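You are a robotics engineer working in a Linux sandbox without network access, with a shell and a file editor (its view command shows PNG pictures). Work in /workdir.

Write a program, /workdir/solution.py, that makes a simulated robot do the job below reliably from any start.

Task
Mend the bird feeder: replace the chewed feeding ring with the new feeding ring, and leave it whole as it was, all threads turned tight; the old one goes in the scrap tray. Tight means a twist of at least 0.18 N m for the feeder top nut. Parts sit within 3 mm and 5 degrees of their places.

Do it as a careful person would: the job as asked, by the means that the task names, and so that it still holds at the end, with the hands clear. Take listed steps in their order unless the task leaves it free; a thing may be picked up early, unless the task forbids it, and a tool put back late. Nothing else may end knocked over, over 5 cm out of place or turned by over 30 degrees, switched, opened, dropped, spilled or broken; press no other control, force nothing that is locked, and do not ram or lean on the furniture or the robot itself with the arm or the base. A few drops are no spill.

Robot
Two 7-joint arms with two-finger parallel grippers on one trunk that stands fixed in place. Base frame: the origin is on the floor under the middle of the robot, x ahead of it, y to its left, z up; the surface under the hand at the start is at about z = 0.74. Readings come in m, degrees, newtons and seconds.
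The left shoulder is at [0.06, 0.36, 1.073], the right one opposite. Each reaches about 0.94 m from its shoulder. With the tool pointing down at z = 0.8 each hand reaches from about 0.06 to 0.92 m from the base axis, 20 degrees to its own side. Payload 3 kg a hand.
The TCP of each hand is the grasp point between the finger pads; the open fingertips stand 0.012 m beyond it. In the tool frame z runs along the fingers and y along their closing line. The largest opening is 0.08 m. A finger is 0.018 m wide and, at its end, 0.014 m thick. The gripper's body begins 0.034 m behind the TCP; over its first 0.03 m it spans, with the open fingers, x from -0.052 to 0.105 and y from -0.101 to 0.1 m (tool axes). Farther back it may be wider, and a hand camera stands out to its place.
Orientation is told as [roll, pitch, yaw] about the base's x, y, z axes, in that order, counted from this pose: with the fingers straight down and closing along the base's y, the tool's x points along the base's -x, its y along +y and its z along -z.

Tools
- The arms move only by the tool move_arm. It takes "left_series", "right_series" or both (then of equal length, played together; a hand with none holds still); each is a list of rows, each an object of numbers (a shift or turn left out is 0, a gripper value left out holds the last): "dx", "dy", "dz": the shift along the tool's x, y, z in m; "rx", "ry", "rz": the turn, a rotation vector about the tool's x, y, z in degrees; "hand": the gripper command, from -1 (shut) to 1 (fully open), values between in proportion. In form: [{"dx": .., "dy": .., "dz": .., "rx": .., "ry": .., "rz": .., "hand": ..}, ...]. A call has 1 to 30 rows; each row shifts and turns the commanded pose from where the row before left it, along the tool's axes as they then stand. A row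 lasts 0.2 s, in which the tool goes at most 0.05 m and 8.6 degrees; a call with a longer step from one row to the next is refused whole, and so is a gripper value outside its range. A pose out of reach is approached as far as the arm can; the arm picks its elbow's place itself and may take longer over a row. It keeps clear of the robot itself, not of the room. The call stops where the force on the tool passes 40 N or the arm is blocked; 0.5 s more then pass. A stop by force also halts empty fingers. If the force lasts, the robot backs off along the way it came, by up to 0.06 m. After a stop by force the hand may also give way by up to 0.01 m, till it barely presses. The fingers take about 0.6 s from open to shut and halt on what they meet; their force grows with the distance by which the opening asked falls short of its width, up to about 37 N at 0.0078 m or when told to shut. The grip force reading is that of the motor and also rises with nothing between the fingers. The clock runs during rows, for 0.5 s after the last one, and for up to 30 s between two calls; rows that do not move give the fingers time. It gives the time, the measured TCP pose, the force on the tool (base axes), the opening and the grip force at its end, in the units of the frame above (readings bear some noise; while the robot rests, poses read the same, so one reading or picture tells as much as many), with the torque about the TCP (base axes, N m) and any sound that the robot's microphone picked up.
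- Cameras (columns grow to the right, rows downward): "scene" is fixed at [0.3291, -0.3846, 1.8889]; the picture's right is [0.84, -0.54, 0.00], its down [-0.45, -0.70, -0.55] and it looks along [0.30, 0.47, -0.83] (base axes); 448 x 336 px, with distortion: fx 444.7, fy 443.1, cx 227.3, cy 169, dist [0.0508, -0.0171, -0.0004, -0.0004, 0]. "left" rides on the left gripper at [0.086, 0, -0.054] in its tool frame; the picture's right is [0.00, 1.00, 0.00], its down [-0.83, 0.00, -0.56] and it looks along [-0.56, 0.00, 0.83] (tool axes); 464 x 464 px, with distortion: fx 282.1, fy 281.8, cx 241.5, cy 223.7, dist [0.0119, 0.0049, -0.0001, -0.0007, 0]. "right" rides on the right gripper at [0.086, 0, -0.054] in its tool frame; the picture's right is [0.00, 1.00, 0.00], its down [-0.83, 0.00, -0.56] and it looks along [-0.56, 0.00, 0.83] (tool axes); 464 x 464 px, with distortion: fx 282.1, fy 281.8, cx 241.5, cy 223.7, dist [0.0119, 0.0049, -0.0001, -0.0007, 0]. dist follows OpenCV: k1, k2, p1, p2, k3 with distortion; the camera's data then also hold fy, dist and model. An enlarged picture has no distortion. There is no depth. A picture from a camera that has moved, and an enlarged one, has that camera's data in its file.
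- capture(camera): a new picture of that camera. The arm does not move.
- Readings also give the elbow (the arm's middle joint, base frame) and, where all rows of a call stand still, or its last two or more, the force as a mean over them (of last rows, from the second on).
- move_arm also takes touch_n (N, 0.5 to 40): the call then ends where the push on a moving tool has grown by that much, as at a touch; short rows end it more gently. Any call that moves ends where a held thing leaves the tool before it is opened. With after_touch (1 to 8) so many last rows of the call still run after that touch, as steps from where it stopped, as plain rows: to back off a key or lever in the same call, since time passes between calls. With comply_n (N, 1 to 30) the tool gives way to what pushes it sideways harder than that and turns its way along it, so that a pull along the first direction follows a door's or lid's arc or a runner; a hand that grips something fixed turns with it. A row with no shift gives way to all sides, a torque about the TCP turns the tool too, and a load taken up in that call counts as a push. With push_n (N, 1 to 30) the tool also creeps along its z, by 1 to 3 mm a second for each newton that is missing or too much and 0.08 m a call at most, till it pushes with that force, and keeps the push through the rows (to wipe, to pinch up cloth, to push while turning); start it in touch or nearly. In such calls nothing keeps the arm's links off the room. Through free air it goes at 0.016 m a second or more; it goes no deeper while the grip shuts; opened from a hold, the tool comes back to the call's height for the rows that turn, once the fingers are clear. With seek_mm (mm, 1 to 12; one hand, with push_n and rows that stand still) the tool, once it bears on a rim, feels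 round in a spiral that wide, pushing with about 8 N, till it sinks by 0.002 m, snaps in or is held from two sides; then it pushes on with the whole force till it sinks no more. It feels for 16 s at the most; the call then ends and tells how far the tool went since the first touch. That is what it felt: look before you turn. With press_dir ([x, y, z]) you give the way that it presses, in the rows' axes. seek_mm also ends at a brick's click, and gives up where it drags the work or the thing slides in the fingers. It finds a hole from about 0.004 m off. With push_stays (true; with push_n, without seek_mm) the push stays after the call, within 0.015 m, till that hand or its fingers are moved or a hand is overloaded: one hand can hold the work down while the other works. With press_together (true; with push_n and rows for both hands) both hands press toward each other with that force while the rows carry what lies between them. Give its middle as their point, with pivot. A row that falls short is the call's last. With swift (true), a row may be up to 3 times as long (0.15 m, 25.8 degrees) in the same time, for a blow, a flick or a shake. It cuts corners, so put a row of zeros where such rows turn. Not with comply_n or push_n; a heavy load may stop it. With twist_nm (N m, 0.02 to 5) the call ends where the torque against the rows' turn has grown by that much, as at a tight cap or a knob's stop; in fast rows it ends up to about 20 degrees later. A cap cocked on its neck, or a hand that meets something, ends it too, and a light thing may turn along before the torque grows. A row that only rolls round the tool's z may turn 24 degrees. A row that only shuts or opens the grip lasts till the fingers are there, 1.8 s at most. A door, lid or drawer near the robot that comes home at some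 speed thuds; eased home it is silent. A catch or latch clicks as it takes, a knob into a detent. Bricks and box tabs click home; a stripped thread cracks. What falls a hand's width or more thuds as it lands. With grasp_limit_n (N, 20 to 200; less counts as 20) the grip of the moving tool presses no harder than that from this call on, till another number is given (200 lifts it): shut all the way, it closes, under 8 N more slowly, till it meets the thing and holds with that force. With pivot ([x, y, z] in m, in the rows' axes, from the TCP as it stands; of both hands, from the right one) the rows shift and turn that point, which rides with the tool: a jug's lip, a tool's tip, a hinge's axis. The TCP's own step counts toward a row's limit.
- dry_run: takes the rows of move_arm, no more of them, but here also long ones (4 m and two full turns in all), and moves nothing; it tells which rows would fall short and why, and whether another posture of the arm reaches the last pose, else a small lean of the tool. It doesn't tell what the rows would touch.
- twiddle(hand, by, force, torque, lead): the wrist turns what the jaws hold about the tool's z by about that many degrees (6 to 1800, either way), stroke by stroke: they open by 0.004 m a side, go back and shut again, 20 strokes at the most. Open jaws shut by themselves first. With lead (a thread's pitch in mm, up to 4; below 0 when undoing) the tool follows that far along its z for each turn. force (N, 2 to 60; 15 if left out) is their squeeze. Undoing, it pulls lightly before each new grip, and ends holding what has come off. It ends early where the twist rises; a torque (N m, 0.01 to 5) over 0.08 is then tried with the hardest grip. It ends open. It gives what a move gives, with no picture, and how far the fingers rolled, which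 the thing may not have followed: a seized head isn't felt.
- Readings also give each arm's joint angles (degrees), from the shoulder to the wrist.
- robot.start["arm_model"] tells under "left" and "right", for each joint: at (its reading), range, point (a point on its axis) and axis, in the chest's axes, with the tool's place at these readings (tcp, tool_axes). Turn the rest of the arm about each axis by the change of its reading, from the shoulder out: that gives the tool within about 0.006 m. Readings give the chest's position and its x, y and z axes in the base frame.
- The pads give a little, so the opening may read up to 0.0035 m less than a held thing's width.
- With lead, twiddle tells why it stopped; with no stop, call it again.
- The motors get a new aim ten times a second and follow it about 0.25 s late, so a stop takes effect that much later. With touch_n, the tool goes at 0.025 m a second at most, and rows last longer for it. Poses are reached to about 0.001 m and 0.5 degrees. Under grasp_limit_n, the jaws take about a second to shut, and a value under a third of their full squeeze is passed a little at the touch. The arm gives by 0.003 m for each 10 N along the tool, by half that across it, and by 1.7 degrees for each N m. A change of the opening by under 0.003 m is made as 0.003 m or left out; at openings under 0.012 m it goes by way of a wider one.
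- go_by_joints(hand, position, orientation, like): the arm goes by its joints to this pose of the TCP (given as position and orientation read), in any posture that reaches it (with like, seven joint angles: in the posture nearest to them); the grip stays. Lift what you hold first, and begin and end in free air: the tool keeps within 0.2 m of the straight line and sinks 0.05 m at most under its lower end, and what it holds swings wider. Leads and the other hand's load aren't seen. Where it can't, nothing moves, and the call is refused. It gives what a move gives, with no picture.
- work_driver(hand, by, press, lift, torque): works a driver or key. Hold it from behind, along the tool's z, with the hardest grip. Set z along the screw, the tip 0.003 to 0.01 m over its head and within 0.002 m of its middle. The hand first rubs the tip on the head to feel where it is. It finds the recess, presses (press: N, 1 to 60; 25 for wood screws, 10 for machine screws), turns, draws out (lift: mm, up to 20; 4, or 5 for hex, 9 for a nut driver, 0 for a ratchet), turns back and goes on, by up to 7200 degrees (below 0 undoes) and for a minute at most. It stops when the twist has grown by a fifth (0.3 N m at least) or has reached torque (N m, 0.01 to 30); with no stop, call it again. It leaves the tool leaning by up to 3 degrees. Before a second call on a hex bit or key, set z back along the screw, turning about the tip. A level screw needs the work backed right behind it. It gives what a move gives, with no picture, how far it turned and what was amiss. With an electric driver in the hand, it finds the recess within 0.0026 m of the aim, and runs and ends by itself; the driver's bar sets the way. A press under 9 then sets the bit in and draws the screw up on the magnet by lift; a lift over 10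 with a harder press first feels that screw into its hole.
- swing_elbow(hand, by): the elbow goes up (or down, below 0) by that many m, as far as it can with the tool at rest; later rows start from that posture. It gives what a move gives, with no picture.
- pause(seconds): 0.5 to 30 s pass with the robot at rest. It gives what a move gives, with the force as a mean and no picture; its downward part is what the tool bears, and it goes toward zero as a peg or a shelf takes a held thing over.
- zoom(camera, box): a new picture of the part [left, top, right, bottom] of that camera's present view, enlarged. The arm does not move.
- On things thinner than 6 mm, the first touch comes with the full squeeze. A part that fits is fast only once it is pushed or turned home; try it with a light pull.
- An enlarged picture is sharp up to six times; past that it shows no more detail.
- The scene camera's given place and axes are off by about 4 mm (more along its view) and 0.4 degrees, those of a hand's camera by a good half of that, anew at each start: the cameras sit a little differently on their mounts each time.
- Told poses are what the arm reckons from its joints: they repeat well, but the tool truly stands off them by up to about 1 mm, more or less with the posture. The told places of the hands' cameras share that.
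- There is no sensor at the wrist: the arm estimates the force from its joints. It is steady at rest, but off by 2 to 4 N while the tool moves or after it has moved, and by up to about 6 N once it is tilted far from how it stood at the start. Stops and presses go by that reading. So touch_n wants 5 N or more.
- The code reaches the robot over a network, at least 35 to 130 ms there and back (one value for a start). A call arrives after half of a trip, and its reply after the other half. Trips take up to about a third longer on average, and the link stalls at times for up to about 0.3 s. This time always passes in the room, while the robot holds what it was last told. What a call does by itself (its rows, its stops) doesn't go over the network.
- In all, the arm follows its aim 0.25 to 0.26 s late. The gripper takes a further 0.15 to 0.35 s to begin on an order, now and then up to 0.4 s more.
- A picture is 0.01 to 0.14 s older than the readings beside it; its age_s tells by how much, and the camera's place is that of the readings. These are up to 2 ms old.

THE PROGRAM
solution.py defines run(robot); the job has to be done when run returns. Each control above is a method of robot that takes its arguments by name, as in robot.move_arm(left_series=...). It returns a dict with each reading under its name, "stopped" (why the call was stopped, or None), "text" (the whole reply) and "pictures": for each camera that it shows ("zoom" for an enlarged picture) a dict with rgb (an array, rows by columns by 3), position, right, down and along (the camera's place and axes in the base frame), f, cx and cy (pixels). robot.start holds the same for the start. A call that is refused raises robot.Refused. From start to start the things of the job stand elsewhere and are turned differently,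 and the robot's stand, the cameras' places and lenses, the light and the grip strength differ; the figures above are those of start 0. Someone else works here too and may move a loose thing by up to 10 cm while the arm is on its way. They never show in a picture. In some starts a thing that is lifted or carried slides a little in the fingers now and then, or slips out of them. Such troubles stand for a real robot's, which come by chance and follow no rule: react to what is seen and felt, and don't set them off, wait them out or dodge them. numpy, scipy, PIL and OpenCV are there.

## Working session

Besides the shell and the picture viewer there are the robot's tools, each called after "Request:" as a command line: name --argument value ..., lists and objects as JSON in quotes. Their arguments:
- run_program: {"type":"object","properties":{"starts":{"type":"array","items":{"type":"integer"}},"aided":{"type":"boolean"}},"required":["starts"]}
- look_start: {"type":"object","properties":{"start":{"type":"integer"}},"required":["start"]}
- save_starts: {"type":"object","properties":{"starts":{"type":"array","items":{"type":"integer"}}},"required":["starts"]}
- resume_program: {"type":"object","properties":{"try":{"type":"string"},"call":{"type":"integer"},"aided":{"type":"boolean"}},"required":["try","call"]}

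Start 0 reads:
clock: 0.0
left_position: [0.4374, 0.4084, 1.0588]
left_orientation: [0.0, -0.1, 0.0]
left_contact_force: [0.0, -0.1, -0.1]
left_wrist_torque: [0.06, 0.04, -0.02]
left_gripper_width: 0.08
left_grip_force: 0.1
left_joint angles: [-7.3, -28.9, 0.0, 149.5, 0.0, 59.3, -7.2]
left_elbow: [-0.0199, 0.3499, 1.389]
right_position: [0.4851, 0.004, 1.0442]
right_orientation: [0.0, 0.0, 0.1]
right_contact_force: [-0.1, 0.0, 0.0]
right_wrist_torque: [0.06, -0.04, -0.03]
right_gripper_width: 0.08
right_grip_force: 0.1
right_joint angles: [35.6, 3.5, 5.0, 118.2, -0.4, 58.2, 40.8]
right_elbow: [0.1381, -0.295, 1.3828]
chest position: [-0.0002, 0.0001, 1.0731]
chest axes: [[1.0, 0.0, 0.0], [0.0, 1.0, 0.0], [0.0, 0.0, 1.0]]
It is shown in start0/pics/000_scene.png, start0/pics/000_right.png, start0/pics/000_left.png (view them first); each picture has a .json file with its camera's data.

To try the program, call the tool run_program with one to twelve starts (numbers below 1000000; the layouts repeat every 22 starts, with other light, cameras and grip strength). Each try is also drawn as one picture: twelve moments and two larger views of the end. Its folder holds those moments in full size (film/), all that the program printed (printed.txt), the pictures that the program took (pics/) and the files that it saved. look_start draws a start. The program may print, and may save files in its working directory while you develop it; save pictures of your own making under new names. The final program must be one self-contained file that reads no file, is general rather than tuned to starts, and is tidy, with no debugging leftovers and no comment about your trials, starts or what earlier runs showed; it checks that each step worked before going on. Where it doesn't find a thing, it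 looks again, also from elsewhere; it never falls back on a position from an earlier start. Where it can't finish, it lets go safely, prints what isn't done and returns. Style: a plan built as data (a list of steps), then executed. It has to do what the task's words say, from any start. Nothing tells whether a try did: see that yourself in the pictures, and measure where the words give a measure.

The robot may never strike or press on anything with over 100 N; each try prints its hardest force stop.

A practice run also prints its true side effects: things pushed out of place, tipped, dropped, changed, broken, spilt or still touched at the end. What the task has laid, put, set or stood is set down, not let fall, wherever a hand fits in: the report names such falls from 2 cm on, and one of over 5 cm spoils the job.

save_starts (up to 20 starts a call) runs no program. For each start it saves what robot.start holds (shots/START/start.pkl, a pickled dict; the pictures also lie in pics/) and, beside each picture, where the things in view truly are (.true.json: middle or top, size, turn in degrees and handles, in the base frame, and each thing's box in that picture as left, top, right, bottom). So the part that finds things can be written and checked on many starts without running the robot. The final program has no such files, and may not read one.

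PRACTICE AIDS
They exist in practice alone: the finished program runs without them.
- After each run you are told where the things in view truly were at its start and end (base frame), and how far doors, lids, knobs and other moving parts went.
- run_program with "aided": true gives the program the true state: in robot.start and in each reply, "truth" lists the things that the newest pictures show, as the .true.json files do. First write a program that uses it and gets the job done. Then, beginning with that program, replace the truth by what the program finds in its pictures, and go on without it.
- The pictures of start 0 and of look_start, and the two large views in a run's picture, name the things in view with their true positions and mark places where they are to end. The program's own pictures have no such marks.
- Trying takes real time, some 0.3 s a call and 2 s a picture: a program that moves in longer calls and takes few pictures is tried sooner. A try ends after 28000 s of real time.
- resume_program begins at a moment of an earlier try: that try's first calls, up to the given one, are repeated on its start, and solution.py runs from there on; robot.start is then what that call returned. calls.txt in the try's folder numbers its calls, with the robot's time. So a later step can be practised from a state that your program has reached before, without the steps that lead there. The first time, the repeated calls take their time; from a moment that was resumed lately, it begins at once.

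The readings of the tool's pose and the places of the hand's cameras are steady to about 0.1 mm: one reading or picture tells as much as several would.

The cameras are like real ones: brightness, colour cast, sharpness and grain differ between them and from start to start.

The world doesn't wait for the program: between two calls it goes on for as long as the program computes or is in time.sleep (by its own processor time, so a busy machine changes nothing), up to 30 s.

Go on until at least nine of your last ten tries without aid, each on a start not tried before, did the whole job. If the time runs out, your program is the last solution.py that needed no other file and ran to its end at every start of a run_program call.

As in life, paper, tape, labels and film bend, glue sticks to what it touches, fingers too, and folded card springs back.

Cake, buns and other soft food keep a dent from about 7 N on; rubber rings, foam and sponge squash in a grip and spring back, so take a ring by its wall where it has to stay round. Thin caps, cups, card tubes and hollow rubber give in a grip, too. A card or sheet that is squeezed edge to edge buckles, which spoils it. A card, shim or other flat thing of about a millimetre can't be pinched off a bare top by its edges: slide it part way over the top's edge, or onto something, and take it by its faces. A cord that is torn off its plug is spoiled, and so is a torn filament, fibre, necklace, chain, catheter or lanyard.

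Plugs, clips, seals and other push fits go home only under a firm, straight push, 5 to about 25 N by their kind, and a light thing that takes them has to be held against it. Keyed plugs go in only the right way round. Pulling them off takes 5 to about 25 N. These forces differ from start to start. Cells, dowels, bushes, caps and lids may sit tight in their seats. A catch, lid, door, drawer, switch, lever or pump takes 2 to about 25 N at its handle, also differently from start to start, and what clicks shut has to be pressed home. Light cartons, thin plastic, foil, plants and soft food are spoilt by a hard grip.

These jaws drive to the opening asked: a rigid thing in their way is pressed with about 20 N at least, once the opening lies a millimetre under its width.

```bash
cd /workdir; ls -laR . | head -50; cat start0/pics/*.json; nproc; free -g; python3 -c "import cv2, scipy, numpy; print(cv2.__version__, scipy.__version__, numpy.__version__)"; pip list 2>/dev/null
```

```text
.:
total 16
drwxr-xr-x  4 agent agent 4096 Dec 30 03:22 .
drwxr-xr-x 22 root  root  4096 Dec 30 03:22 ..
drwxr-xr-x  2 agent agent 4096 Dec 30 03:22 pics
drwxr-xr-x  3 agent agent 4096 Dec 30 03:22 start0

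./pics:
total 8
drwxr-xr-x 2 agent agent 4096 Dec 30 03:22 .
drwxr-xr-x 4 agent agent 4096 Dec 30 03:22 ..

./start0:
total 12
drwxr-xr-x 3 agent agent 4096 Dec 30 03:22 .
drwxr-xr-x 4 agent agent 4096 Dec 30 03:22 ..
drwxr-xr-x 2 agent agent 4096 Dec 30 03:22 pics

./start0/pics:
total 872
drwxr-xr-x 2 agent agent   4096 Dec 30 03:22 .
drwxr-xr-x 3 agent agent   4096 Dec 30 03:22 ..
-rw-r--r-- 1 agent agent    275 Jan  1  1970 000_left.json
-rw-r--r-- 1 agent agent 293090 Jan  1  1970 000_left.png
-rw-r--r-- 1 agent agent    274 Jan  1  1970 000_right.json
-rw-r--r-- 1 agent agent 303498 Jan  1  1970 000_right.png
-rw-r--r-- 1 agent agent    278 Jan  1  1970 000_scene.json
-rw-r--r-- 1 agent agent 267101 Jan  1  1970 000_scene.png
{"position": [0.3512, 0.4086, 1.1134], "right": [-0.0003, 1.0, 0.0011], "down": [0.8255, -0.0003, 0.5646], "along": [0.5646, 0.0011, -0.8255], "f": 282.1, "cx": 241.5, "cy": 223.7, "fy": 281.8, "dist": [0.0119, 0.0049, -0.0001, -0.0007, 0], "model": "radial", "age_s": 0.016}{"position": [0.3995, 0.0039, 1.0989], "right": [-0.0006, 1.0, 0.0002], "down": [0.8268, 0.0004, 0.5625], "along": [0.5625, 0.0005, -0.8269], "f": 282.1, "cx": 241.5, "cy": 223.7, "fy": 281.8, "dist": [0.0119, 0.0049, -0.0001, -0.0007, 0], "model": "radial", "age_s": 0.043}{"position": [0.3291, -0.3846, 1.8889], "right": [0.8414, -0.5404, 0.0], "down": [-0.4502, -0.701, -0.5531], "along": [0.2989, 0.4654, -0.8331], "f": 444.7, "cx": 227.3, "cy": 169.0, "fy": 443.1, "dist": [0.0508, -0.0171, -0.0004, -0.0004, 0], "model": "radial", "age_s": 0.042}2
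               total        used        free      shared  buff/cache   available
Mem:               3           0           3           0           0           3
Swap:              0           0           0
4.12.0 1.16.1 2.3.5
```

View /workdir/start0/pics/000_scene.png

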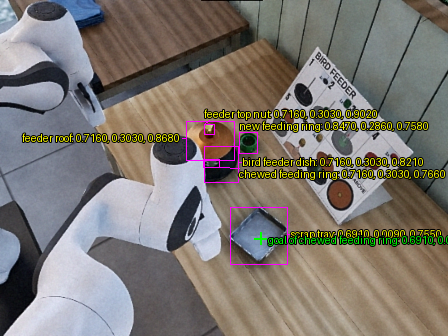

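View /workdir/start0/pics/000_right.png

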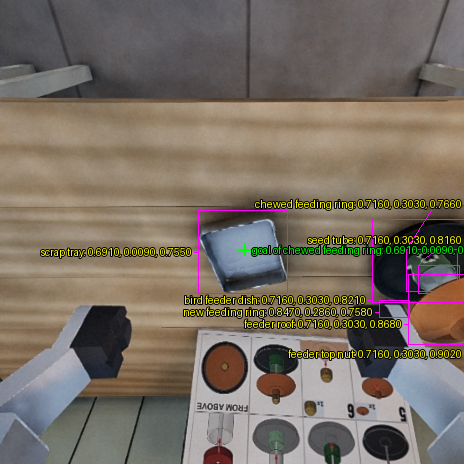

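View /workdir/start0/pics/000_left.png

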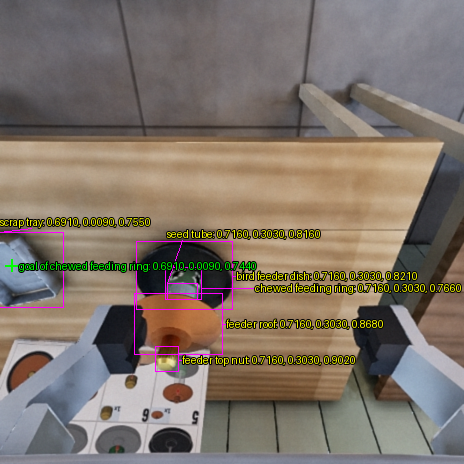

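Request:
save_starts --starts '[0,1,2,3,4,5,6,7,8,9,10,11,12,13,14,15,16,17,18,19]'

```text
shots/0: start.pkl, pics/000_scene.true.json, pics/000_right.true.json, pics/000_left.true.json
shots/1: start.pkl, pics/000_scene.true.json, pics/000_right.true.json, pics/000_left.true.json
shots/2: start.pkl, pics/000_scene.true.json, pics/000_right.true.json, pics/000_left.true.json
shots/3: start.pkl, pics/000_scene.true.json, pics/000_right.true.json, pics/000_left.true.json
shots/4: start.pkl, pics/000_scene.true.json, pics/000_right.true.json, pics/000_left.true.json
shots/5: start.pkl, pics/000_scene.true.json, pics/000_right.true.json, pics/000_left.true.json
shots/6: start.pkl, pics/000_scene.true.json, pics/000_right.true.json, pics/000_left.true.json
shots/7: start.pkl, pics/000_scene.true.json, pics/000_right.true.json, pics/000_left.true.json
shots/8: start.pkl, pics/000_scene.true.json, pics/000_right.true.json, pics/000_left.true.json
shots/9: start.pkl, pics/000_scene.true.json, pics/000_right.true.json, pics/000_left.true.json
shots/10: start.pkl, pics/000_scene.true.json, pics/000_right.true.json, pics/000_left.true.json
shots/11: start.pkl, pics/000_scene.true.json, pics/000_right.true.json, pics/000_left.true.json
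shots/12: start.pkl, pics/000_scene.true.json, pics/000_right.true.json, pics/000_left.true.json
shots/13: start.pkl, pics/000_scene.true.json, pics/000_right.true.json, pics/000_left.true.json
shots/14: start.pkl, pics/000_scene.true.json, pics/000_right.true.json, pics/000_left.true.json
shots/15: start.pkl, pics/000_scene.true.json, pics/000_right.true.json, pics/000_left.true.json
shots/16: start.pkl, pics/000_scene.true.json, pics/000_right.true.json, pics/000_left.true.json
shots/17: start.pkl, pics/000_scene.true.json, pics/000_right.true.json, pics/000_left.true.json
shots/18: start.pkl, pics/000_scene.true.json, pics/000_right.true.json, pics/000_left.true.json
shots/19: start.pkl, pics/000_scene.true.json, pics/000_right.true.json, pics/000_left.true.json
```

```bash
cd /workdir; ls shots shots/0 shots/0/pics; cat shots/0/pics/000_scene.true.json; echo; python3 -c "
import pickle
d=pickle.load(open('shots/0/start.pkl','rb'))
for k,v in d.items():
    if k=='pictures':
        for c,p in v.items(): print(c,{a:(b if a!='rgb' else b.shape) for a,b in p.items()})
    else: print(k,':',v)
"
```

```text
shots:
0
1
10
11
12
13
14
15
16
17
18
19
2
3
4
5
6
7
8
9

shots/0:
pics
start.pkl

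shots/0/pics:
000_left.json
000_left.png
000_left.true.json
000_right.json
000_right.png
000_right.true.json
000_scene.json
000_scene.png
000_scene.true.json
{"time_s": 0.0, "things": [{"name": "bird feeder dish", "centre": [0.716, 0.303, 0.821], "size": [0.166, 0.17, 0.161], "yaw": -157.0, "tilt": 0, "foot_top_z": [0.74, 0.901], "box": [204, 146, 238, 182]}, {"name": "new feeding ring", "centre": [0.847, 0.286, 0.758], "size": [0.055, 0.055, 0.036], "yaw": -97.0, "tilt": 0, "foot_top_z": [0.74, 0.776], "box": [239, 132, 257, 153]}, {"name": "seed tube", "centre": [0.716, 0.303, 0.816], "size": [0.047, 0.047, 0.08], "yaw": -157.0, "tilt": 0, "foot_top_z": [0.776, 0.856]}, {"name": "feeder roof", "centre": [0.716, 0.303, 0.868], "size": [0.137, 0.137, 0.044], "yaw": -157.0, "tilt": 0, "foot_top_z": [0.846, 0.89], "box": [186, 121, 234, 160]}, {"name": "feeder top nut", "centre": [0.716, 0.303, 0.902], "size": [0.028, 0.028, 0.024], "yaw": -157.0, "tilt": 0, "foot_top_z": [0.89, 0.914], "box": [204, 124, 214, 134]}, {"name": "chewed feeding ring", "centre": [0.716, 0.303, 0.766], "size": [0.055, 0.055, 0.036], "yaw": -157.0, "tilt": 0, "foot_top_z": [0.748, 0.784], "box": [203, 159, 219, 167]}, {"name": "feeder scrap", "top": [0.691, 0.009, 0.744], "size": [0.124, 0.104], "yaw": 15.0}, {"name": "scrap tray", "centre": [0.691, 0.009, 0.755], "size": [0.13, 0.11, 0.03], "yaw": 15.0, "tilt": 0, "foot_top_z": [0.74, 0.77], "box": [230, 207, 287, 264]}]}
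stopped : None
text : clock: 0.0
left_position: [0.4374, 0.4084, 1.0588]
left_orientation: [0.0, -0.1, 0.0]
left_contact_force: [0.0, -0.1, -0.1]
left_wrist_torque: [0.06, 0.04, -0.02]
left_gripper_width: 0.08
left_grip_force: 0.1
left_joint angles: [-7.3, -28.9, 0.0, 149.5, 0.0, 59.3, -7.2]
left_elbow: [-0.0199, 0.3499, 1.389]
right_position: [0.4851, 0.004, 1.0442]
right_orientation: [0.0, 0.0, 0.1]
right_contact_force: [-0.1, 0.0, 0.0]
right_wrist_torque: [0.06, -0.04, -0.03]
right_gripper_width: 0.08
right_grip_force: 0.1
right_joint angles: [35.6, 3.5, 5.0, 118.2, -0.4, 58.2, 40.8]
right_elbow: [0.1381, -0.295, 1.3828]
chest position: [-0.0002, 0.0001, 1.0731]
chest axes: [[1.0, 0.0, 0.0], [0.0, 1.0, 0.0], [0.0, 0.0, 1.0]]
clock : 0.0
left_position : [0.4374, 0.4084, 1.0588]
left_orientation : [0.0, -0.1, 0.0]
left_contact_force : [0.0, -0.1, -0.1]
left_wrist_torque : [0.06, 0.04, -0.02]
left_gripper_width : 0.08
left_grip_force : 0.1
left_joint angles : [-7.3, -28.9, 0.0, 149.5, 0.0, 59.3, -7.2]
left_elbow : [-0.0199, 0.3499, 1.389]
right_position : [0.4851, 0.004, 1.0442]
right_orientation : [0.0, 0.0, 0.1]
right_contact_force : [-0.1, 0.0, 0.0]
right_wrist_torque : [0.06, -0.04, -0.03]
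right_gripper_width : 0.08
right_grip_force : 0.1
right_joint angles : [35.6, 3.5, 5.0, 118.2, -0.4, 58.2, 40.8]
right_elbow : [0.1381, -0.295, 1.3828]
chest position : [-0.0002, 0.0001, 1.0731]
chest axes : [[1.0, 0.0, 0.0], [0.0, 1.0, 0.0], [0.0, 0.0, 1.0]]
scene {'position': array([ 0.3291, -0.3846,  1.8889]), 'right': array([ 0.8414, -0.5404,  0.    ]), 'down': array([-0.4502, -0.701 , -0.5531]), 'along': array([ 0.2989,  0.4654, -0.8331]), 'f': 444.7, 'cx': 227.3, 'cy': 169.0, 'fy': 443.1, 'dist': array([ 0.0508, -0.0171, -0.0004, -0.0004,  0.    ]), 'model': 'radial', 'age_s': 0.042, 'rgb': (336, 448, 3)}
right {'position': array([0.3995, 0.0039, 1.0989]), 'right': array([-6.e-04,  1.e+00,  2.e-04]), 'down': array([8.268e-01, 4.000e-04, 5.625e-01]), 'along': array([ 5.625e-01,  5.000e-04, -8.269e-01]), 'f': 282.1, 'cx': 241.5, 'cy': 223.7, 'fy': 281.8, 'dist': array([ 0.0119,  0.0049, -0.0001, -0.0007,  0.    ]), 'model': 'radial', 'age_s': 0.043, 'rgb': (464, 464, 3)}
left {'position': array([0.3512, 0.4086, 1.1134]), 'right': array([-3.0e-04,  1.0e+00,  1.1e-03]), 'down': array([ 8.255e-01, -3.000e-04,  5.646e-01]), 'along': array([ 0.5646,  0.0011, -0.8255]), 'f': 282.1, 'cx': 241.5, 'cy': 223.7, 'fy': 281.8, 'dist': array([ 0.0119,  0.0049, -0.0001, -0.0007,  0.    ]), 'model': 'radial', 'age_s': 0.016, 'rgb': (464, 464, 3)}
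arm_model : {'left': {'at': [-7.27, -28.94, -0.03, 149.47, -0.04, 59.34, -7.24], 'range': [[-164.0, 164.0], [-99.0, 99.0], [-164.0, 164.0], [6.0, 174.0], [-164.0, 164.0], [-33.0, 179.0], [-209.0, 119.0]], 'point': [[0.06, 0.36, 0.0], [0.06, 0.36, 0.0], [-0.0917, 0.3407, 0.2765], [-0.0201, 0.3498, 0.3165], [0.3496, 0.3971, 0.1925], [0.3496, 0.3971, 0.1925], [0.4371, 0.4084, 0.0857]], 'axis': [[0.0, 0.0, -1.0], [-0.1265, 0.992, 0.0], [0.48, 0.0612, -0.8751], [-0.127, 0.9919, -0.0003], [-0.8544, -0.1093, 0.508], [-0.1267, 0.9919, 0.0003], [-0.0022, -0.0006, 1.0]], 'slides': [False, False, False, False, False, False, False], 'tcp': [0.4373, 0.4084, -0.0143], 'tool_axes': [[-1.0, -0.0007, -0.0022], [-0.0007, 1.0, 0.0006], [0.0022, 0.0006, -1.0]]}, 'right': {'at': [35.63, 3.55, 5.03, 118.25, -0.36, 58.23, 40.78], 'range': [[-164.0, 164.0], [-99.0, 99.0], [-164.0, 164.0], [6.0, 174.0], [-164.0, 164.0], [-33.0, 179.0], [-209.0, 119.0]], 'point': [[0.06, -0.36, 0.0], [0.06, -0.36, 0.0], [0.0759, -0.3486, 0.3154], [0.1384, -0.2949, 0.3103], [0.4185, -0.0535, 0.1782], [0.4185, -0.0535, 0.1782], [0.4851, 0.0041, 0.0712]], 'axis': [[0.0, 0.0, 1.0], [-0.5826, 0.8128, 0.0], [0.0503, 0.0361, 0.9981], [-0.6514, 0.7587, 0.0054], [0.6431, 0.5559, -0.5267], [-0.654, 0.7565, 0.0], [-0.0002, -0.0001, -1.0]], 'slides': [False, False, False, False, False, False, False], 'tcp': [0.485, 0.0041, -0.0288], 'tool_axes': [[-1.0, -0.0011, 0.0002], [-0.0011, 1.0, -0.0001], [-0.0002, -0.0001, -1.0]]}}
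```

Request:
save_starts --starts '[20,21,22,23]'

```text
shots/20: start.pkl, pics/000_scene.true.json, pics/000_right.true.json, pics/000_left.true.json
shots/21: start.pkl, pics/000_scene.true.json, pics/000_right.true.json, pics/000_left.true.json
shots/22: start.pkl, pics/000_scene.true.json, pics/000_right.true.json, pics/000_left.true.json
shots/23: start.pkl, pics/000_scene.true.json, pics/000_right.true.json, pics/000_left.true.json
```

```bash
cd /workdir; mkdir -p dev; python3 -c "
import json,pickle,glob,numpy as np
from PIL import Image, ImageDraw
for s in range(24):
    th={}
    for c in ['scene','left','right']:
        for t in json.load(open(f'shots/{s}/pics/000_{c}.true.json'))['things']: th[t['name']]=t
    d=pickle.load(open(f'shots/{s}/start.pkl','rb'))
    print('start',s,d['left_position'],d['right_position'],d['chest position'],d['pictures']['scene']['position'])
    for n,t in th.items():
        print('    ',n,t.get('centre',t.get('top')),t['size'],t['yaw'],t.get('foot_top_z'))
for k in range(2):
    W=Image.new('RGB',(448*4,336*3))
    for i in range(12):
        s=k*12+i
        d=pickle.load(open(f'shots/{s}/start.pkl','rb'))
        im=Image.fromarray(d['pictures']['scene']['rgb']); ImageDraw.Draw(im).text((5,5),str(s),fill=(255,255,0))
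        W.paste(im,(448*(i%4),336*(i//4)))
    W.save(f'dev/scenes{k}.png')
"
```

```text
start 0 [0.4374, 0.4084, 1.0588] [0.4851, 0.004, 1.0442] [-0.0002, 0.0001, 1.0731] [ 0.3291 -0.3846  1.8889]
     bird feeder dish [0.716, 0.303, 0.821] [0.166, 0.17, 0.161] -157.0 [0.74, 0.901]
     new feeding ring [0.847, 0.286, 0.758] [0.055, 0.055, 0.036] -97.0 [0.74, 0.776]
     seed tube [0.716, 0.303, 0.816] [0.047, 0.047, 0.08] -157.0 [0.776, 0.856]
     feeder roof [0.716, 0.303, 0.868] [0.137, 0.137, 0.044] -157.0 [0.846, 0.89]
     feeder top nut [0.716, 0.303, 0.902] [0.028, 0.028, 0.024] -157.0 [0.89, 0.914]
     chewed feeding ring [0.716, 0.303, 0.766] [0.055, 0.055, 0.036] -157.0 [0.748, 0.784]
     feeder scrap [0.691, 0.009, 0.744] [0.124, 0.104] 15.0 None
     scrap tray [0.691, 0.009, 0.755] [0.13, 0.11, 0.03] 15.0 [0.74, 0.77]
start 1 [0.4331, 0.2838, 1.0692] [0.6655, -0.1715, 1.0311] [-0.0002, 0.0001, 1.073] [0.4658 0.7099 1.4107]
     bird feeder dish [0.718, 0.135, 0.821] [0.166, 0.17, 0.161] -45.0 [0.74, 0.901]
     new feeding ring [0.607, 0.166, 0.758] [0.055, 0.055, 0.036] -62.0 [0.74, 0.776]
     seed tube [0.718, 0.135, 0.816] [0.047, 0.047, 0.08] -45.0 [0.776, 0.856]
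     feeder roof [0.718, 0.135, 0.868] [0.137, 0.137, 0.044] -45.0 [0.846, 0.89]
     feeder top nut [0.718, 0.135, 0.902] [0.028, 0.028, 0.024] -45.0 [0.89, 0.914]
     chewed feeding ring [0.718, 0.135, 0.766] [0.055, 0.055, 0.036] -45.0 [0.748, 0.784]
     feeder scrap [0.7, -0.23, 0.744] [0.124, 0.104] -90.0 None
     scrap tray [0.7, -0.23, 0.755] [0.13, 0.11, 0.03] -90.0 [0.74, 0.77]
start 2 [0.5316, 0.4331, 1.0286] [0.4825, -0.0528, 1.0328] [0.0, -0.0001, 1.0729] [0.2842 1.0126 1.6599]
     bird feeder dish [0.579, 0.235, 0.821] [0.166, 0.17, 0.161] -134.0 [0.74, 0.901]
     new feeding ring [0.594, 0.347, 0.758] [0.055, 0.055, 0.036] -106.0 [0.74, 0.776]
     seed tube [0.579, 0.235, 0.816] [0.047, 0.047, 0.08] -134.0 [0.776, 0.856]
     feeder roof [0.579, 0.235, 0.868] [0.137, 0.137, 0.044] -134.0 [0.846, 0.89]
     feeder top nut [0.579, 0.235, 0.902] [0.028, 0.028, 0.024] -134.0 [0.89, 0.914]
     chewed feeding ring [0.579, 0.235, 0.766] [0.055, 0.055, 0.036] -134.0 [0.748, 0.784]
     feeder scrap [0.65, -0.08, 0.744] [0.124, 0.104] -90.0 None
     scrap tray [0.65, -0.08, 0.755] [0.13, 0.11, 0.03] -90.0 [0.74, 0.77]
start 3 [0.4849, 0.234, 1.074] [0.4966, -0.1821, 1.0889] [-0.0, -0.0001, 1.0731] [0.4318 0.7153 1.4721]
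     bird feeder dish [0.605, 0.082, 0.821] [0.166, 0.17, 0.161] -135.0 [0.74, 0.901]
     new feeding ring [0.796, 0.336, 0.758] [0.055, 0.055, 0.036] -100.0 [0.74, 0.776]
     seed tube [0.605, 0.082, 0.816] [0.047, 0.047, 0.08] -135.0 [0.776, 0.856]
     feeder roof [0.605, 0.082, 0.868] [0.137, 0.137, 0.044] -135.0 [0.846, 0.89]
     feeder top nut [0.605, 0.082, 0.902] [0.028, 0.028, 0.024] -135.0 [0.89, 0.914]
     chewed feeding ring [0.605, 0.082, 0.766] [0.055, 0.055, 0.036] -135.0 [0.748, 0.784]
     feeder scrap [0.7, -0.23, 0.744] [0.124, 0.104] -90.0 None
     scrap tray [0.7, -0.23, 0.755] [0.13, 0.11, 0.03] -90.0 [0.74, 0.77]
start 4 [0.5168, 0.3283, 1.0362] [0.6695, -0.0324, 1.0458] [0.0, 0.0001, 1.0731] [0.136  0.7374 1.1616]
     bird feeder dish [0.62, 0.288, 0.821] [0.166, 0.17, 0.161] -168.0 [0.74, 0.901]
     new feeding ring [0.645, 0.223, 0.77] [0.055, 0.055, 0.036] -121.0 [0.74, 0.801]
     seed tube [0.62, 0.288, 0.816] [0.047, 0.047, 0.08] -168.0 [0.776, 0.856]
     feeder roof [0.62, 0.288, 0.868] [0.137, 0.137, 0.044] -168.0 [0.846, 0.89]
     feeder top nut [0.62, 0.288, 0.902] [0.028, 0.028, 0.024] -168.0 [0.89, 0.914]
     chewed feeding ring [0.62, 0.288, 0.766] [0.055, 0.055, 0.036] -168.0 [0.748, 0.784]
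     bird feeder leaflet [0.867, 0.076, 0.873] [0.42, 0.193, 0.265] -95.0 [0.74, 1.005]
     scrap tray [0.65, -0.33, 0.755] [0.13, 0.11, 0.03] -90.0 [0.74, 0.77]
start 5 [0.4271, 0.2952, 1.0447] [0.4829, -0.0434, 1.0359] [-0.0001, 0.0001, 1.0729] [0.2981 0.6501 1.4802]
     bird feeder dish [0.591, 0.268, 0.823] [0.166, 0.17, 0.161] -111.0 [0.739, 0.907]
     new feeding ring [0.586, 0.361, 0.766] [0.055, 0.055, 0.036] -100.0 [0.738, 0.795]
     seed tube [0.591, 0.269, 0.818] [0.047, 0.047, 0.08] -110.0 [0.777, 0.859]
     feeder roof [0.591, 0.268, 0.87] [0.137, 0.137, 0.044] -110.0 [0.846, 0.894]
     feeder top nut [0.591, 0.266, 0.904] [0.028, 0.028, 0.024] -111.0 [0.891, 0.916]
     chewed feeding ring [0.59, 0.27, 0.768] [0.055, 0.055, 0.036] -110.0 [0.749, 0.787]
     feeder scrap [0.65, -0.18, 0.744] [0.124, 0.104] -90.0 None
     scrap tray [0.65, -0.18, 0.755] [0.13, 0.11, 0.03] -90.0 [0.74, 0.77]
     bird feeder leaflet [0.862, 0.041, 0.873] [0.42, 0.193, 0.265] -85.0 [0.74, 1.005]
start 6 [0.5237, 0.095, 1.0858] [0.5459, -0.3248, 1.0427] [0.0001, 0.0003, 1.0729] [0.201  0.9746 1.5465]
     bird feeder dish [0.483, -0.02, 0.821] [0.166, 0.17, 0.161] -128.0 [0.74, 0.901]
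     new feeding ring [0.587, 0.307, 0.758] [0.055, 0.055, 0.036] -93.0 [0.74, 0.776]
     seed tube [0.483, -0.02, 0.816] [0.047, 0.047, 0.08] -128.0 [0.776, 0.856]
     feeder roof [0.483, -0.02, 0.868] [0.137, 0.137, 0.044] -128.0 [0.846, 0.89]
     feeder top nut [0.483, -0.02, 0.902] [0.028, 0.028, 0.024] -128.0 [0.89, 0.914]
     chewed feeding ring [0.483, -0.02, 0.766] [0.055, 0.055, 0.036] -128.0 [0.748, 0.784]
     feeder scrap [0.6, -0.23, 0.744] [0.124, 0.104] -90.0 None
     scrap tray [0.6, -0.23, 0.755] [0.13, 0.11, 0.03] -90.0 [0.74, 0.77]
     bird feeder leaflet [0.882, 0.045, 0.873] [0.42, 0.193, 0.265] -86.0 [0.74, 1.005]
start 7 [0.4294, 0.3851, 1.0314] [0.6169, -0.1086, 1.1318] [-0.0, 0.0002, 1.073] [0.4271 0.774  1.4127]
     bird feeder dish [0.642, 0.253, 0.821] [0.166, 0.17, 0.161] -71.0 [0.74, 0.901]
     new feeding ring [0.579, 0.42, 0.758] [0.055, 0.055, 0.036] -74.0 [0.74, 0.776]
     seed tube [0.642, 0.253, 0.816] [0.047, 0.047, 0.08] -71.0 [0.776, 0.856]
     feeder roof [0.643, 0.253, 0.868] [0.137, 0.137, 0.044] -71.0 [0.846, 0.89]
     feeder top nut [0.642, 0.253, 0.902] [0.028, 0.028, 0.024] -71.0 [0.89, 0.914]
     chewed feeding ring [0.642, 0.253, 0.766] [0.055, 0.055, 0.036] -71.0 [0.748, 0.784]
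     feeder scrap [0.75, -0.13, 0.744] [0.124, 0.104] -90.0 None
     scrap tray [0.75, -0.13, 0.755] [0.13, 0.11, 0.03] -90.0 [0.74, 0.77]
start 8 [0.5736, 0.2983, 1.0427] [0.5109, -0.2182, 1.1121] [-0.0001, -0.0002, 1.0728] [0.0926 0.8786 1.6648]
     bird feeder dish [0.682, 0.072, 0.821] [0.166, 0.17, 0.161] -121.0 [0.74, 0.901]
     new feeding ring [0.73, 0.269, 0.758] [0.055, 0.055, 0.036] -106.0 [0.74, 0.776]
     seed tube [0.682, 0.072, 0.816] [0.047, 0.047, 0.08] -121.0 [0.776, 0.856]
     feeder roof [0.682, 0.072, 0.868] [0.137, 0.137, 0.044] -121.0 [0.846, 0.89]
     feeder top nut [0.682, 0.072, 0.902] [0.028, 0.028, 0.024] -121.0 [0.89, 0.914]
     chewed feeding ring [0.682, 0.072, 0.766] [0.055, 0.055, 0.036] -121.0 [0.748, 0.784]
     feeder scrap [0.7, -0.18, 0.744] [0.124, 0.104] -90.0 None
     scrap tray [0.7, -0.18, 0.755] [0.13, 0.11, 0.03] -90.0 [0.74, 0.77]
start 9 [0.5234, 0.2836, 1.1176] [0.632, -0.1326, 1.0442] [-0.0, -0.0002, 1.0731] [0.4137 0.671  1.3823]
     bird feeder dish [0.707, 0.188, 0.822] [0.166, 0.17, 0.161] -71.0 [0.74, 0.905]
     new feeding ring [0.687, 0.278, 0.766] [0.055, 0.055, 0.036] -94.0 [0.737, 0.795]
     seed tube [0.707, 0.188, 0.817] [0.047, 0.047, 0.08] -71.0 [0.777, 0.858]
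     feeder roof [0.707, 0.187, 0.869] [0.137, 0.137, 0.044] -71.0 [0.846, 0.893]
     feeder top nut [0.707, 0.187, 0.903] [0.028, 0.028, 0.024] -71.0 [0.891, 0.915]
     chewed feeding ring [0.707, 0.188, 0.767] [0.055, 0.055, 0.036] -71.0 [0.749, 0.786]
     feeder scrap [0.75, -0.13, 0.744] [0.124, 0.104] -90.0 None
     scrap tray [0.75, -0.13, 0.755] [0.13, 0.11, 0.03] -90.0 [0.74, 0.77]
start 10 [0.5276, 0.2647, 1.127] [0.4846, -0.2778, 1.1165] [0.0, -0.0, 1.073] [ 0.4037 -0.6895  1.3659]
     bird feeder dish [0.663, 0.045, 0.821] [0.166, 0.17, 0.161] -137.0 [0.74, 0.901]
     new feeding ring [0.721, 0.284, 0.758] [0.055, 0.055, 0.036] -94.0 [0.74, 0.776]
     seed tube [0.663, 0.045, 0.816] [0.047, 0.047, 0.08] -137.0 [0.776, 0.856]
     feeder roof [0.663, 0.045, 0.868] [0.137, 0.137, 0.044] -137.0 [0.846, 0.89]
     feeder top nut [0.663, 0.045, 0.902] [0.028, 0.028, 0.024] -137.0 [0.89, 0.914]
     chewed feeding ring [0.663, 0.045, 0.766] [0.055, 0.055, 0.036] -137.0 [0.748, 0.784]
     feeder scrap [0.7, -0.28, 0.744] [0.124, 0.104] -90.0 None
     scrap tray [0.7, -0.28, 0.755] [0.13, 0.11, 0.03] -90.0 [0.74, 0.77]
start 11 [0.5623, 0.3685, 1.0722] [0.6115, -0.182, 1.027] [0.0001, 0.0001, 1.0731] [0.2091 1.1124 1.3648]
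     bird feeder dish [0.594, 0.129, 0.821] [0.166, 0.17, 0.161] -106.0 [0.74, 0.901]
     new feeding ring [0.691, 0.298, 0.758] [0.055, 0.055, 0.036] -91.0 [0.74, 0.776]
     seed tube [0.594, 0.129, 0.816] [0.047, 0.047, 0.08] -106.0 [0.776, 0.856]
     feeder roof [0.594, 0.129, 0.868] [0.137, 0.137, 0.044] -106.0 [0.846, 0.89]
     feeder top nut [0.594, 0.129, 0.902] [0.028, 0.028, 0.024] -106.0 [0.89, 0.914]
     chewed feeding ring [0.594, 0.129, 0.766] [0.055, 0.055, 0.036] -106.0 [0.748, 0.784]
     feeder scrap [0.7, -0.23, 0.744] [0.124, 0.104] -90.0 None
     scrap tray [0.7, -0.23, 0.755] [0.13, 0.11, 0.03] -90.0 [0.74, 0.77]
     bird feeder leaflet [0.867, 0.183, 0.873] [0.42, 0.193, 0.265] -98.0 [0.74, 1.005]
start 12 [0.5077, 0.131, 1.1156] [0.52, -0.3013, 1.0576] [-0.0, 0.0001, 1.073] [0.4816 0.5986 1.4504]
     bird feeder dish [0.723, -0.044, 0.821] [0.166, 0.17, 0.161] -114.0 [0.74, 0.901]
     new feeding ring [0.774, 0.275, 0.758] [0.055, 0.055, 0.036] -87.0 [0.74, 0.776]
     seed tube [0.723, -0.044, 0.816] [0.047, 0.047, 0.08] -114.0 [0.776, 0.856]
     feeder roof [0.723, -0.044, 0.868] [0.137, 0.137, 0.044] -114.0 [0.846, 0.89]
     feeder top nut [0.723, -0.044, 0.902] [0.028, 0.028, 0.024] -114.0 [0.89, 0.914]
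     chewed feeding ring [0.723, -0.044, 0.766] [0.055, 0.055, 0.036] -114.0 [0.748, 0.784]
     feeder scrap [0.75, -0.28, 0.744] [0.124, 0.104] -90.0 None
     scrap tray [0.75, -0.28, 0.755] [0.13, 0.11, 0.03] -90.0 [0.74, 0.77]
start 13 [0.4533, 0.3351, 1.0622] [0.5248, -0.0958, 1.0952] [0.0, -0.0001, 1.0729] [ 0.1983 -0.5989  1.3602]
     bird feeder dish [0.533, 0.207, 0.821] [0.166, 0.17, 0.161] -175.0 [0.74, 0.901]
     new feeding ring [0.671, 0.237, 0.758] [0.055, 0.055, 0.036] -116.0 [0.74, 0.776]
     seed tube [0.533, 0.207, 0.816] [0.047, 0.047, 0.08] -175.0 [0.776, 0.856]
     feeder roof [0.533, 0.207, 0.868] [0.137, 0.137, 0.044] -175.0 [0.846, 0.89]
     feeder top nut [0.533, 0.207, 0.902] [0.028, 0.028, 0.024] -175.0 [0.89, 0.914]
     chewed feeding ring [0.533, 0.207, 0.766] [0.055, 0.055, 0.036] -175.0 [0.748, 0.784]
     feeder scrap [0.6, -0.23, 0.744] [0.124, 0.104] -90.0 None
     scrap tray [0.6, -0.23, 0.755] [0.13, 0.11, 0.03] -90.0 [0.74, 0.77]
     bird feeder leaflet [0.872, -0.01, 0.873] [0.42, 0.193, 0.265] -96.0 [0.74, 1.005]
start 14 [0.4013, 0.448, 1.0688] [0.4851, 0.0051, 1.0432] [0.0001, 0.0001, 1.0731] [-0.3322  1.2094  1.7139]
     bird feeder dish [0.644, 0.381, 0.822] [0.166, 0.17, 0.161] -80.0 [0.74, 0.905]
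     new feeding ring [0.637, 0.473, 0.766] [0.055, 0.055, 0.036] -71.0 [0.739, 0.792]
     seed tube [0.644, 0.38, 0.817] [0.047, 0.047, 0.08] -79.0 [0.777, 0.858]
     feeder roof [0.644, 0.379, 0.869] [0.137, 0.137, 0.044] -78.0 [0.846, 0.893]
     feeder top nut [0.644, 0.379, 0.903] [0.028, 0.028, 0.024] -80.0 [0.891, 0.916]
     chewed feeding ring [0.644, 0.381, 0.768] [0.055, 0.055, 0.036] -79.0 [0.749, 0.786]
     feeder scrap [0.65, -0.08, 0.744] [0.124, 0.104] -90.0 None
     scrap tray [0.65, -0.08, 0.755] [0.13, 0.11, 0.03] -90.0 [0.74, 0.77]
start 15 [0.4818, 0.3123, 1.0868] [0.5115, -0.1167, 1.0512] [0.0001, -0.0, 1.0732] [0.6119 0.7602 1.3446]
     bird feeder dish [0.71, 0.142, 0.821] [0.166, 0.17, 0.161] -109.0 [0.74, 0.901]
     new feeding ring [0.784, 0.298, 0.758] [0.055, 0.055, 0.036] -117.0 [0.74, 0.776]
     seed tube [0.71, 0.142, 0.816] [0.047, 0.047, 0.08] -109.0 [0.776, 0.856]
     feeder roof [0.71, 0.142, 0.868] [0.137, 0.137, 0.044] -109.0 [0.846, 0.89]
     feeder top nut [0.71, 0.142, 0.902] [0.028, 0.028, 0.024] -109.0 [0.89, 0.914]
     chewed feeding ring [0.71, 0.142, 0.766] [0.055, 0.055, 0.036] -109.0 [0.748, 0.784]
     feeder scrap [0.75, -0.23, 0.744] [0.124, 0.104] -90.0 None
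     scrap tray [0.75, -0.23, 0.755] [0.13, 0.11, 0.03] -90.0 [0.74, 0.77]
start 16 [0.4764, 0.2382, 1.1171] [0.584, -0.274, 1.0311] [0.0001, 0.0001, 1.073] [0.0514 0.8703 1.5681]
     bird feeder dish [0.739, 0.073, 0.821] [0.166, 0.17, 0.161] -99.0 [0.74, 0.901]
     new feeding ring [0.794, 0.398, 0.758] [0.055, 0.055, 0.036] -99.0 [0.74, 0.776]
     seed tube [0.739, 0.073, 0.816] [0.047, 0.047, 0.08] -99.0 [0.776, 0.856]
     feeder roof [0.739, 0.073, 0.868] [0.137, 0.137, 0.044] -99.0 [0.846, 0.89]
     feeder top nut [0.739, 0.073, 0.902] [0.028, 0.028, 0.024] -99.0 [0.89, 0.914]
     chewed feeding ring [0.739, 0.073, 0.766] [0.055, 0.055, 0.036] -99.0 [0.748, 0.784]
     feeder scrap [0.75, -0.13, 0.744] [0.124, 0.104] -90.0 None
     scrap tray [0.75, -0.13, 0.755] [0.13, 0.11, 0.03] -90.0 [0.74, 0.77]
start 17 [0.6172, 0.1919, 1.1223] [0.5208, -0.1787, 1.0614] [0.0001, 0.0001, 1.0731] [0.1811 0.532  1.5323]
     bird feeder dish [0.524, 0.045, 0.821] [0.166, 0.17, 0.161] -124.0 [0.74, 0.901]
     new feeding ring [0.653, 0.344, 0.758] [0.055, 0.055, 0.036] -99.0 [0.74, 0.776]
     feeder roof [0.524, 0.045, 0.868] [0.137, 0.137, 0.044] -124.0 [0.846, 0.89]
     feeder top nut [0.524, 0.045, 0.902] [0.028, 0.028, 0.024] -124.0 [0.89, 0.914]
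     chewed feeding ring [0.524, 0.045, 0.766] [0.055, 0.055, 0.036] -124.0 [0.748, 0.784]
     feeder scrap [0.65, -0.23, 0.744] [0.124, 0.104] -90.0 None
     scrap tray [0.65, -0.23, 0.755] [0.13, 0.11, 0.03] -90.0 [0.74, 0.77]
     bird feeder leaflet [0.891, 0.173, 0.873] [0.42, 0.193, 0.265] -82.0 [0.74, 1.005]
start 18 [0.4788, 0.246, 1.0606] [0.5651, -0.1489, 1.129] [0.0, 0.0001, 1.0729] [ 0.3699 -0.5787  1.454 ]
     bird feeder dish [0.684, 0.13, 0.821] [0.166, 0.17, 0.161] -159.0 [0.74, 0.901]
     new feeding ring [0.85, 0.2, 0.758] [0.055, 0.055, 0.036] -112.0 [0.74, 0.776]
     seed tube [0.684, 0.13, 0.816] [0.047, 0.047, 0.08] -159.0 [0.776, 0.856]
     feeder roof [0.684, 0.13, 0.868] [0.137, 0.137, 0.044] -159.0 [0.846, 0.89]
     feeder top nut [0.684, 0.13, 0.902] [0.028, 0.028, 0.024] -159.0 [0.89, 0.914]
     chewed feeding ring [0.684, 0.13, 0.766] [0.055, 0.055, 0.036] -159.0 [0.748, 0.784]
     feeder scrap [0.75, -0.18, 0.744] [0.124, 0.104] -90.0 None
     scrap tray [0.75, -0.18, 0.755] [0.13, 0.11, 0.03] -90.0 [0.74, 0.77]
start 19 [0.5827, 0.2491, 1.0514] [0.5323, -0.1233, 1.027] [-0.0002, 0.0001, 1.0731] [ 0.5291 -0.4228  1.5589]
     bird feeder dish [0.731, 0.122, 0.821] [0.166, 0.17, 0.161] -84.0 [0.74, 0.901]
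     new feeding ring [0.79, 0.454, 0.758] [0.055, 0.055, 0.036] -84.0 [0.74, 0.776]
     seed tube [0.731, 0.122, 0.816] [0.047, 0.047, 0.08] -84.0 [0.776, 0.856]
     feeder roof [0.731, 0.122, 0.868] [0.137, 0.137, 0.044] -84.0 [0.846, 0.89]
     feeder top nut [0.731, 0.122, 0.902] [0.028, 0.028, 0.024] -84.0 [0.89, 0.914]
     chewed feeding ring [0.731, 0.122, 0.766] [0.055, 0.055, 0.036] -84.0 [0.748, 0.784]
     feeder scrap [0.7, -0.13, 0.744] [0.124, 0.104] -90.0 None
     scrap tray [0.7, -0.13, 0.755] [0.13, 0.11, 0.03] -90.0 [0.74, 0.77]
start 20 [0.5896, 0.2579, 1.0549] [0.6546, -0.2456, 1.087] [-0.0, 0.0, 1.0727] [0.1275 0.8951 1.6238]
     bird feeder dish [0.665, 0.083, 0.821] [0.166, 0.17, 0.161] -114.0 [0.74, 0.901]
     new feeding ring [0.775, 0.295, 0.758] [0.055, 0.055, 0.036] -99.0 [0.74, 0.776]
     seed tube [0.665, 0.083, 0.816] [0.047, 0.047, 0.08] -114.0 [0.776, 0.856]
     feeder roof [0.665, 0.083, 0.868] [0.137, 0.137, 0.044] -114.0 [0.846, 0.89]
     feeder top nut [0.665, 0.083, 0.902] [0.028, 0.028, 0.024] -114.0 [0.89, 0.914]
     chewed feeding ring [0.665, 0.083, 0.766] [0.055, 0.055, 0.036] -114.0 [0.748, 0.784]
     feeder scrap [0.65, -0.18, 0.744] [0.124, 0.104] -90.0 None
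     scrap tray [0.65, -0.18, 0.755] [0.13, 0.11, 0.03] -90.0 [0.74, 0.77]
     bird feeder leaflet [0.945, 0.178, 0.873] [0.42, 0.193, 0.265] -93.0 [0.74, 1.005]
start 21 [0.566, 0.3753, 1.0688] [0.5235, -0.1383, 1.1213] [-0.0002, 0.0001, 1.0731] [ 0.3546 -0.5732  1.2195]
     bird feeder dish [0.66, 0.131, 0.821] [0.166, 0.17, 0.161] -68.0 [0.74, 0.901]
     new feeding ring [0.576, 0.362, 0.758] [0.055, 0.055, 0.036] -79.0 [0.74, 0.776]
     seed tube [0.66, 0.131, 0.816] [0.047, 0.047, 0.08] -68.0 [0.776, 0.856]
     feeder roof [0.66, 0.131, 0.868] [0.137, 0.137, 0.044] -68.0 [0.846, 0.89]
     feeder top nut [0.66, 0.131, 0.902] [0.028, 0.028, 0.024] -68.0 [0.89, 0.914]
     chewed feeding ring [0.66, 0.131, 0.766] [0.055, 0.055, 0.036] -68.0 [0.748, 0.784]
     feeder scrap [0.75, -0.08, 0.744] [0.124, 0.104] -90.0 None
     scrap tray [0.75, -0.08, 0.755] [0.13, 0.11, 0.03] -90.0 [0.74, 0.77]
start 22 [0.5032, 0.3947, 1.0769] [0.6227, 0.0161, 1.0261] [0.0, 0.0, 1.0728] [0.4474 1.0426 1.6382]
     bird feeder dish [0.716, 0.303, 0.821] [0.166, 0.17, 0.161] -157.0 [0.74, 0.901]
     new feeding ring [0.847, 0.286, 0.758] [0.055, 0.055, 0.036] -97.0 [0.74, 0.776]
     seed tube [0.716, 0.303, 0.816] [0.047, 0.047, 0.08] -157.0 [0.776, 0.856]
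     feeder roof [0.716, 0.303, 0.868] [0.137, 0.137, 0.044] -157.0 [0.846, 0.89]
     feeder top nut [0.716, 0.303, 0.902] [0.028, 0.028, 0.024] -157.0 [0.89, 0.914]
     chewed feeding ring [0.716, 0.303, 0.766] [0.055, 0.055, 0.036] -157.0 [0.748, 0.784]
     feeder scrap [0.691, 0.009, 0.744] [0.124, 0.104] 15.0 None
     scrap tray [0.691, 0.009, 0.755] [0.13, 0.11, 0.03] 15.0 [0.74, 0.77]
start 23 [0.573, 0.3363, 1.0804] [0.6109, -0.1485, 1.071] [0.0, -0.0, 1.0728] [0.3176 1.0078 1.5297]
     bird feeder dish [0.718, 0.135, 0.821] [0.166, 0.17, 0.161] -45.0 [0.74, 0.901]
     new feeding ring [0.607, 0.166, 0.758] [0.055, 0.055, 0.036] -62.0 [0.74, 0.776]
     seed tube [0.718, 0.135, 0.816] [0.047, 0.047, 0.08] -45.0 [0.776, 0.856]
     feeder roof [0.718, 0.135, 0.868] [0.137, 0.137, 0.044] -45.0 [0.846, 0.89]
     feeder top nut [0.718, 0.135, 0.902] [0.028, 0.028, 0.024] -45.0 [0.89, 0.914]
     chewed feeding ring [0.718, 0.135, 0.766] [0.055, 0.055, 0.036] -45.0 [0.748, 0.784]
     feeder scrap [0.7, -0.23, 0.744] [0.124, 0.104] -90.0 None
     scrap tray [0.7, -0.23, 0.755] [0.13, 0.11, 0.03] -90.0 [0.74, 0.77]
```

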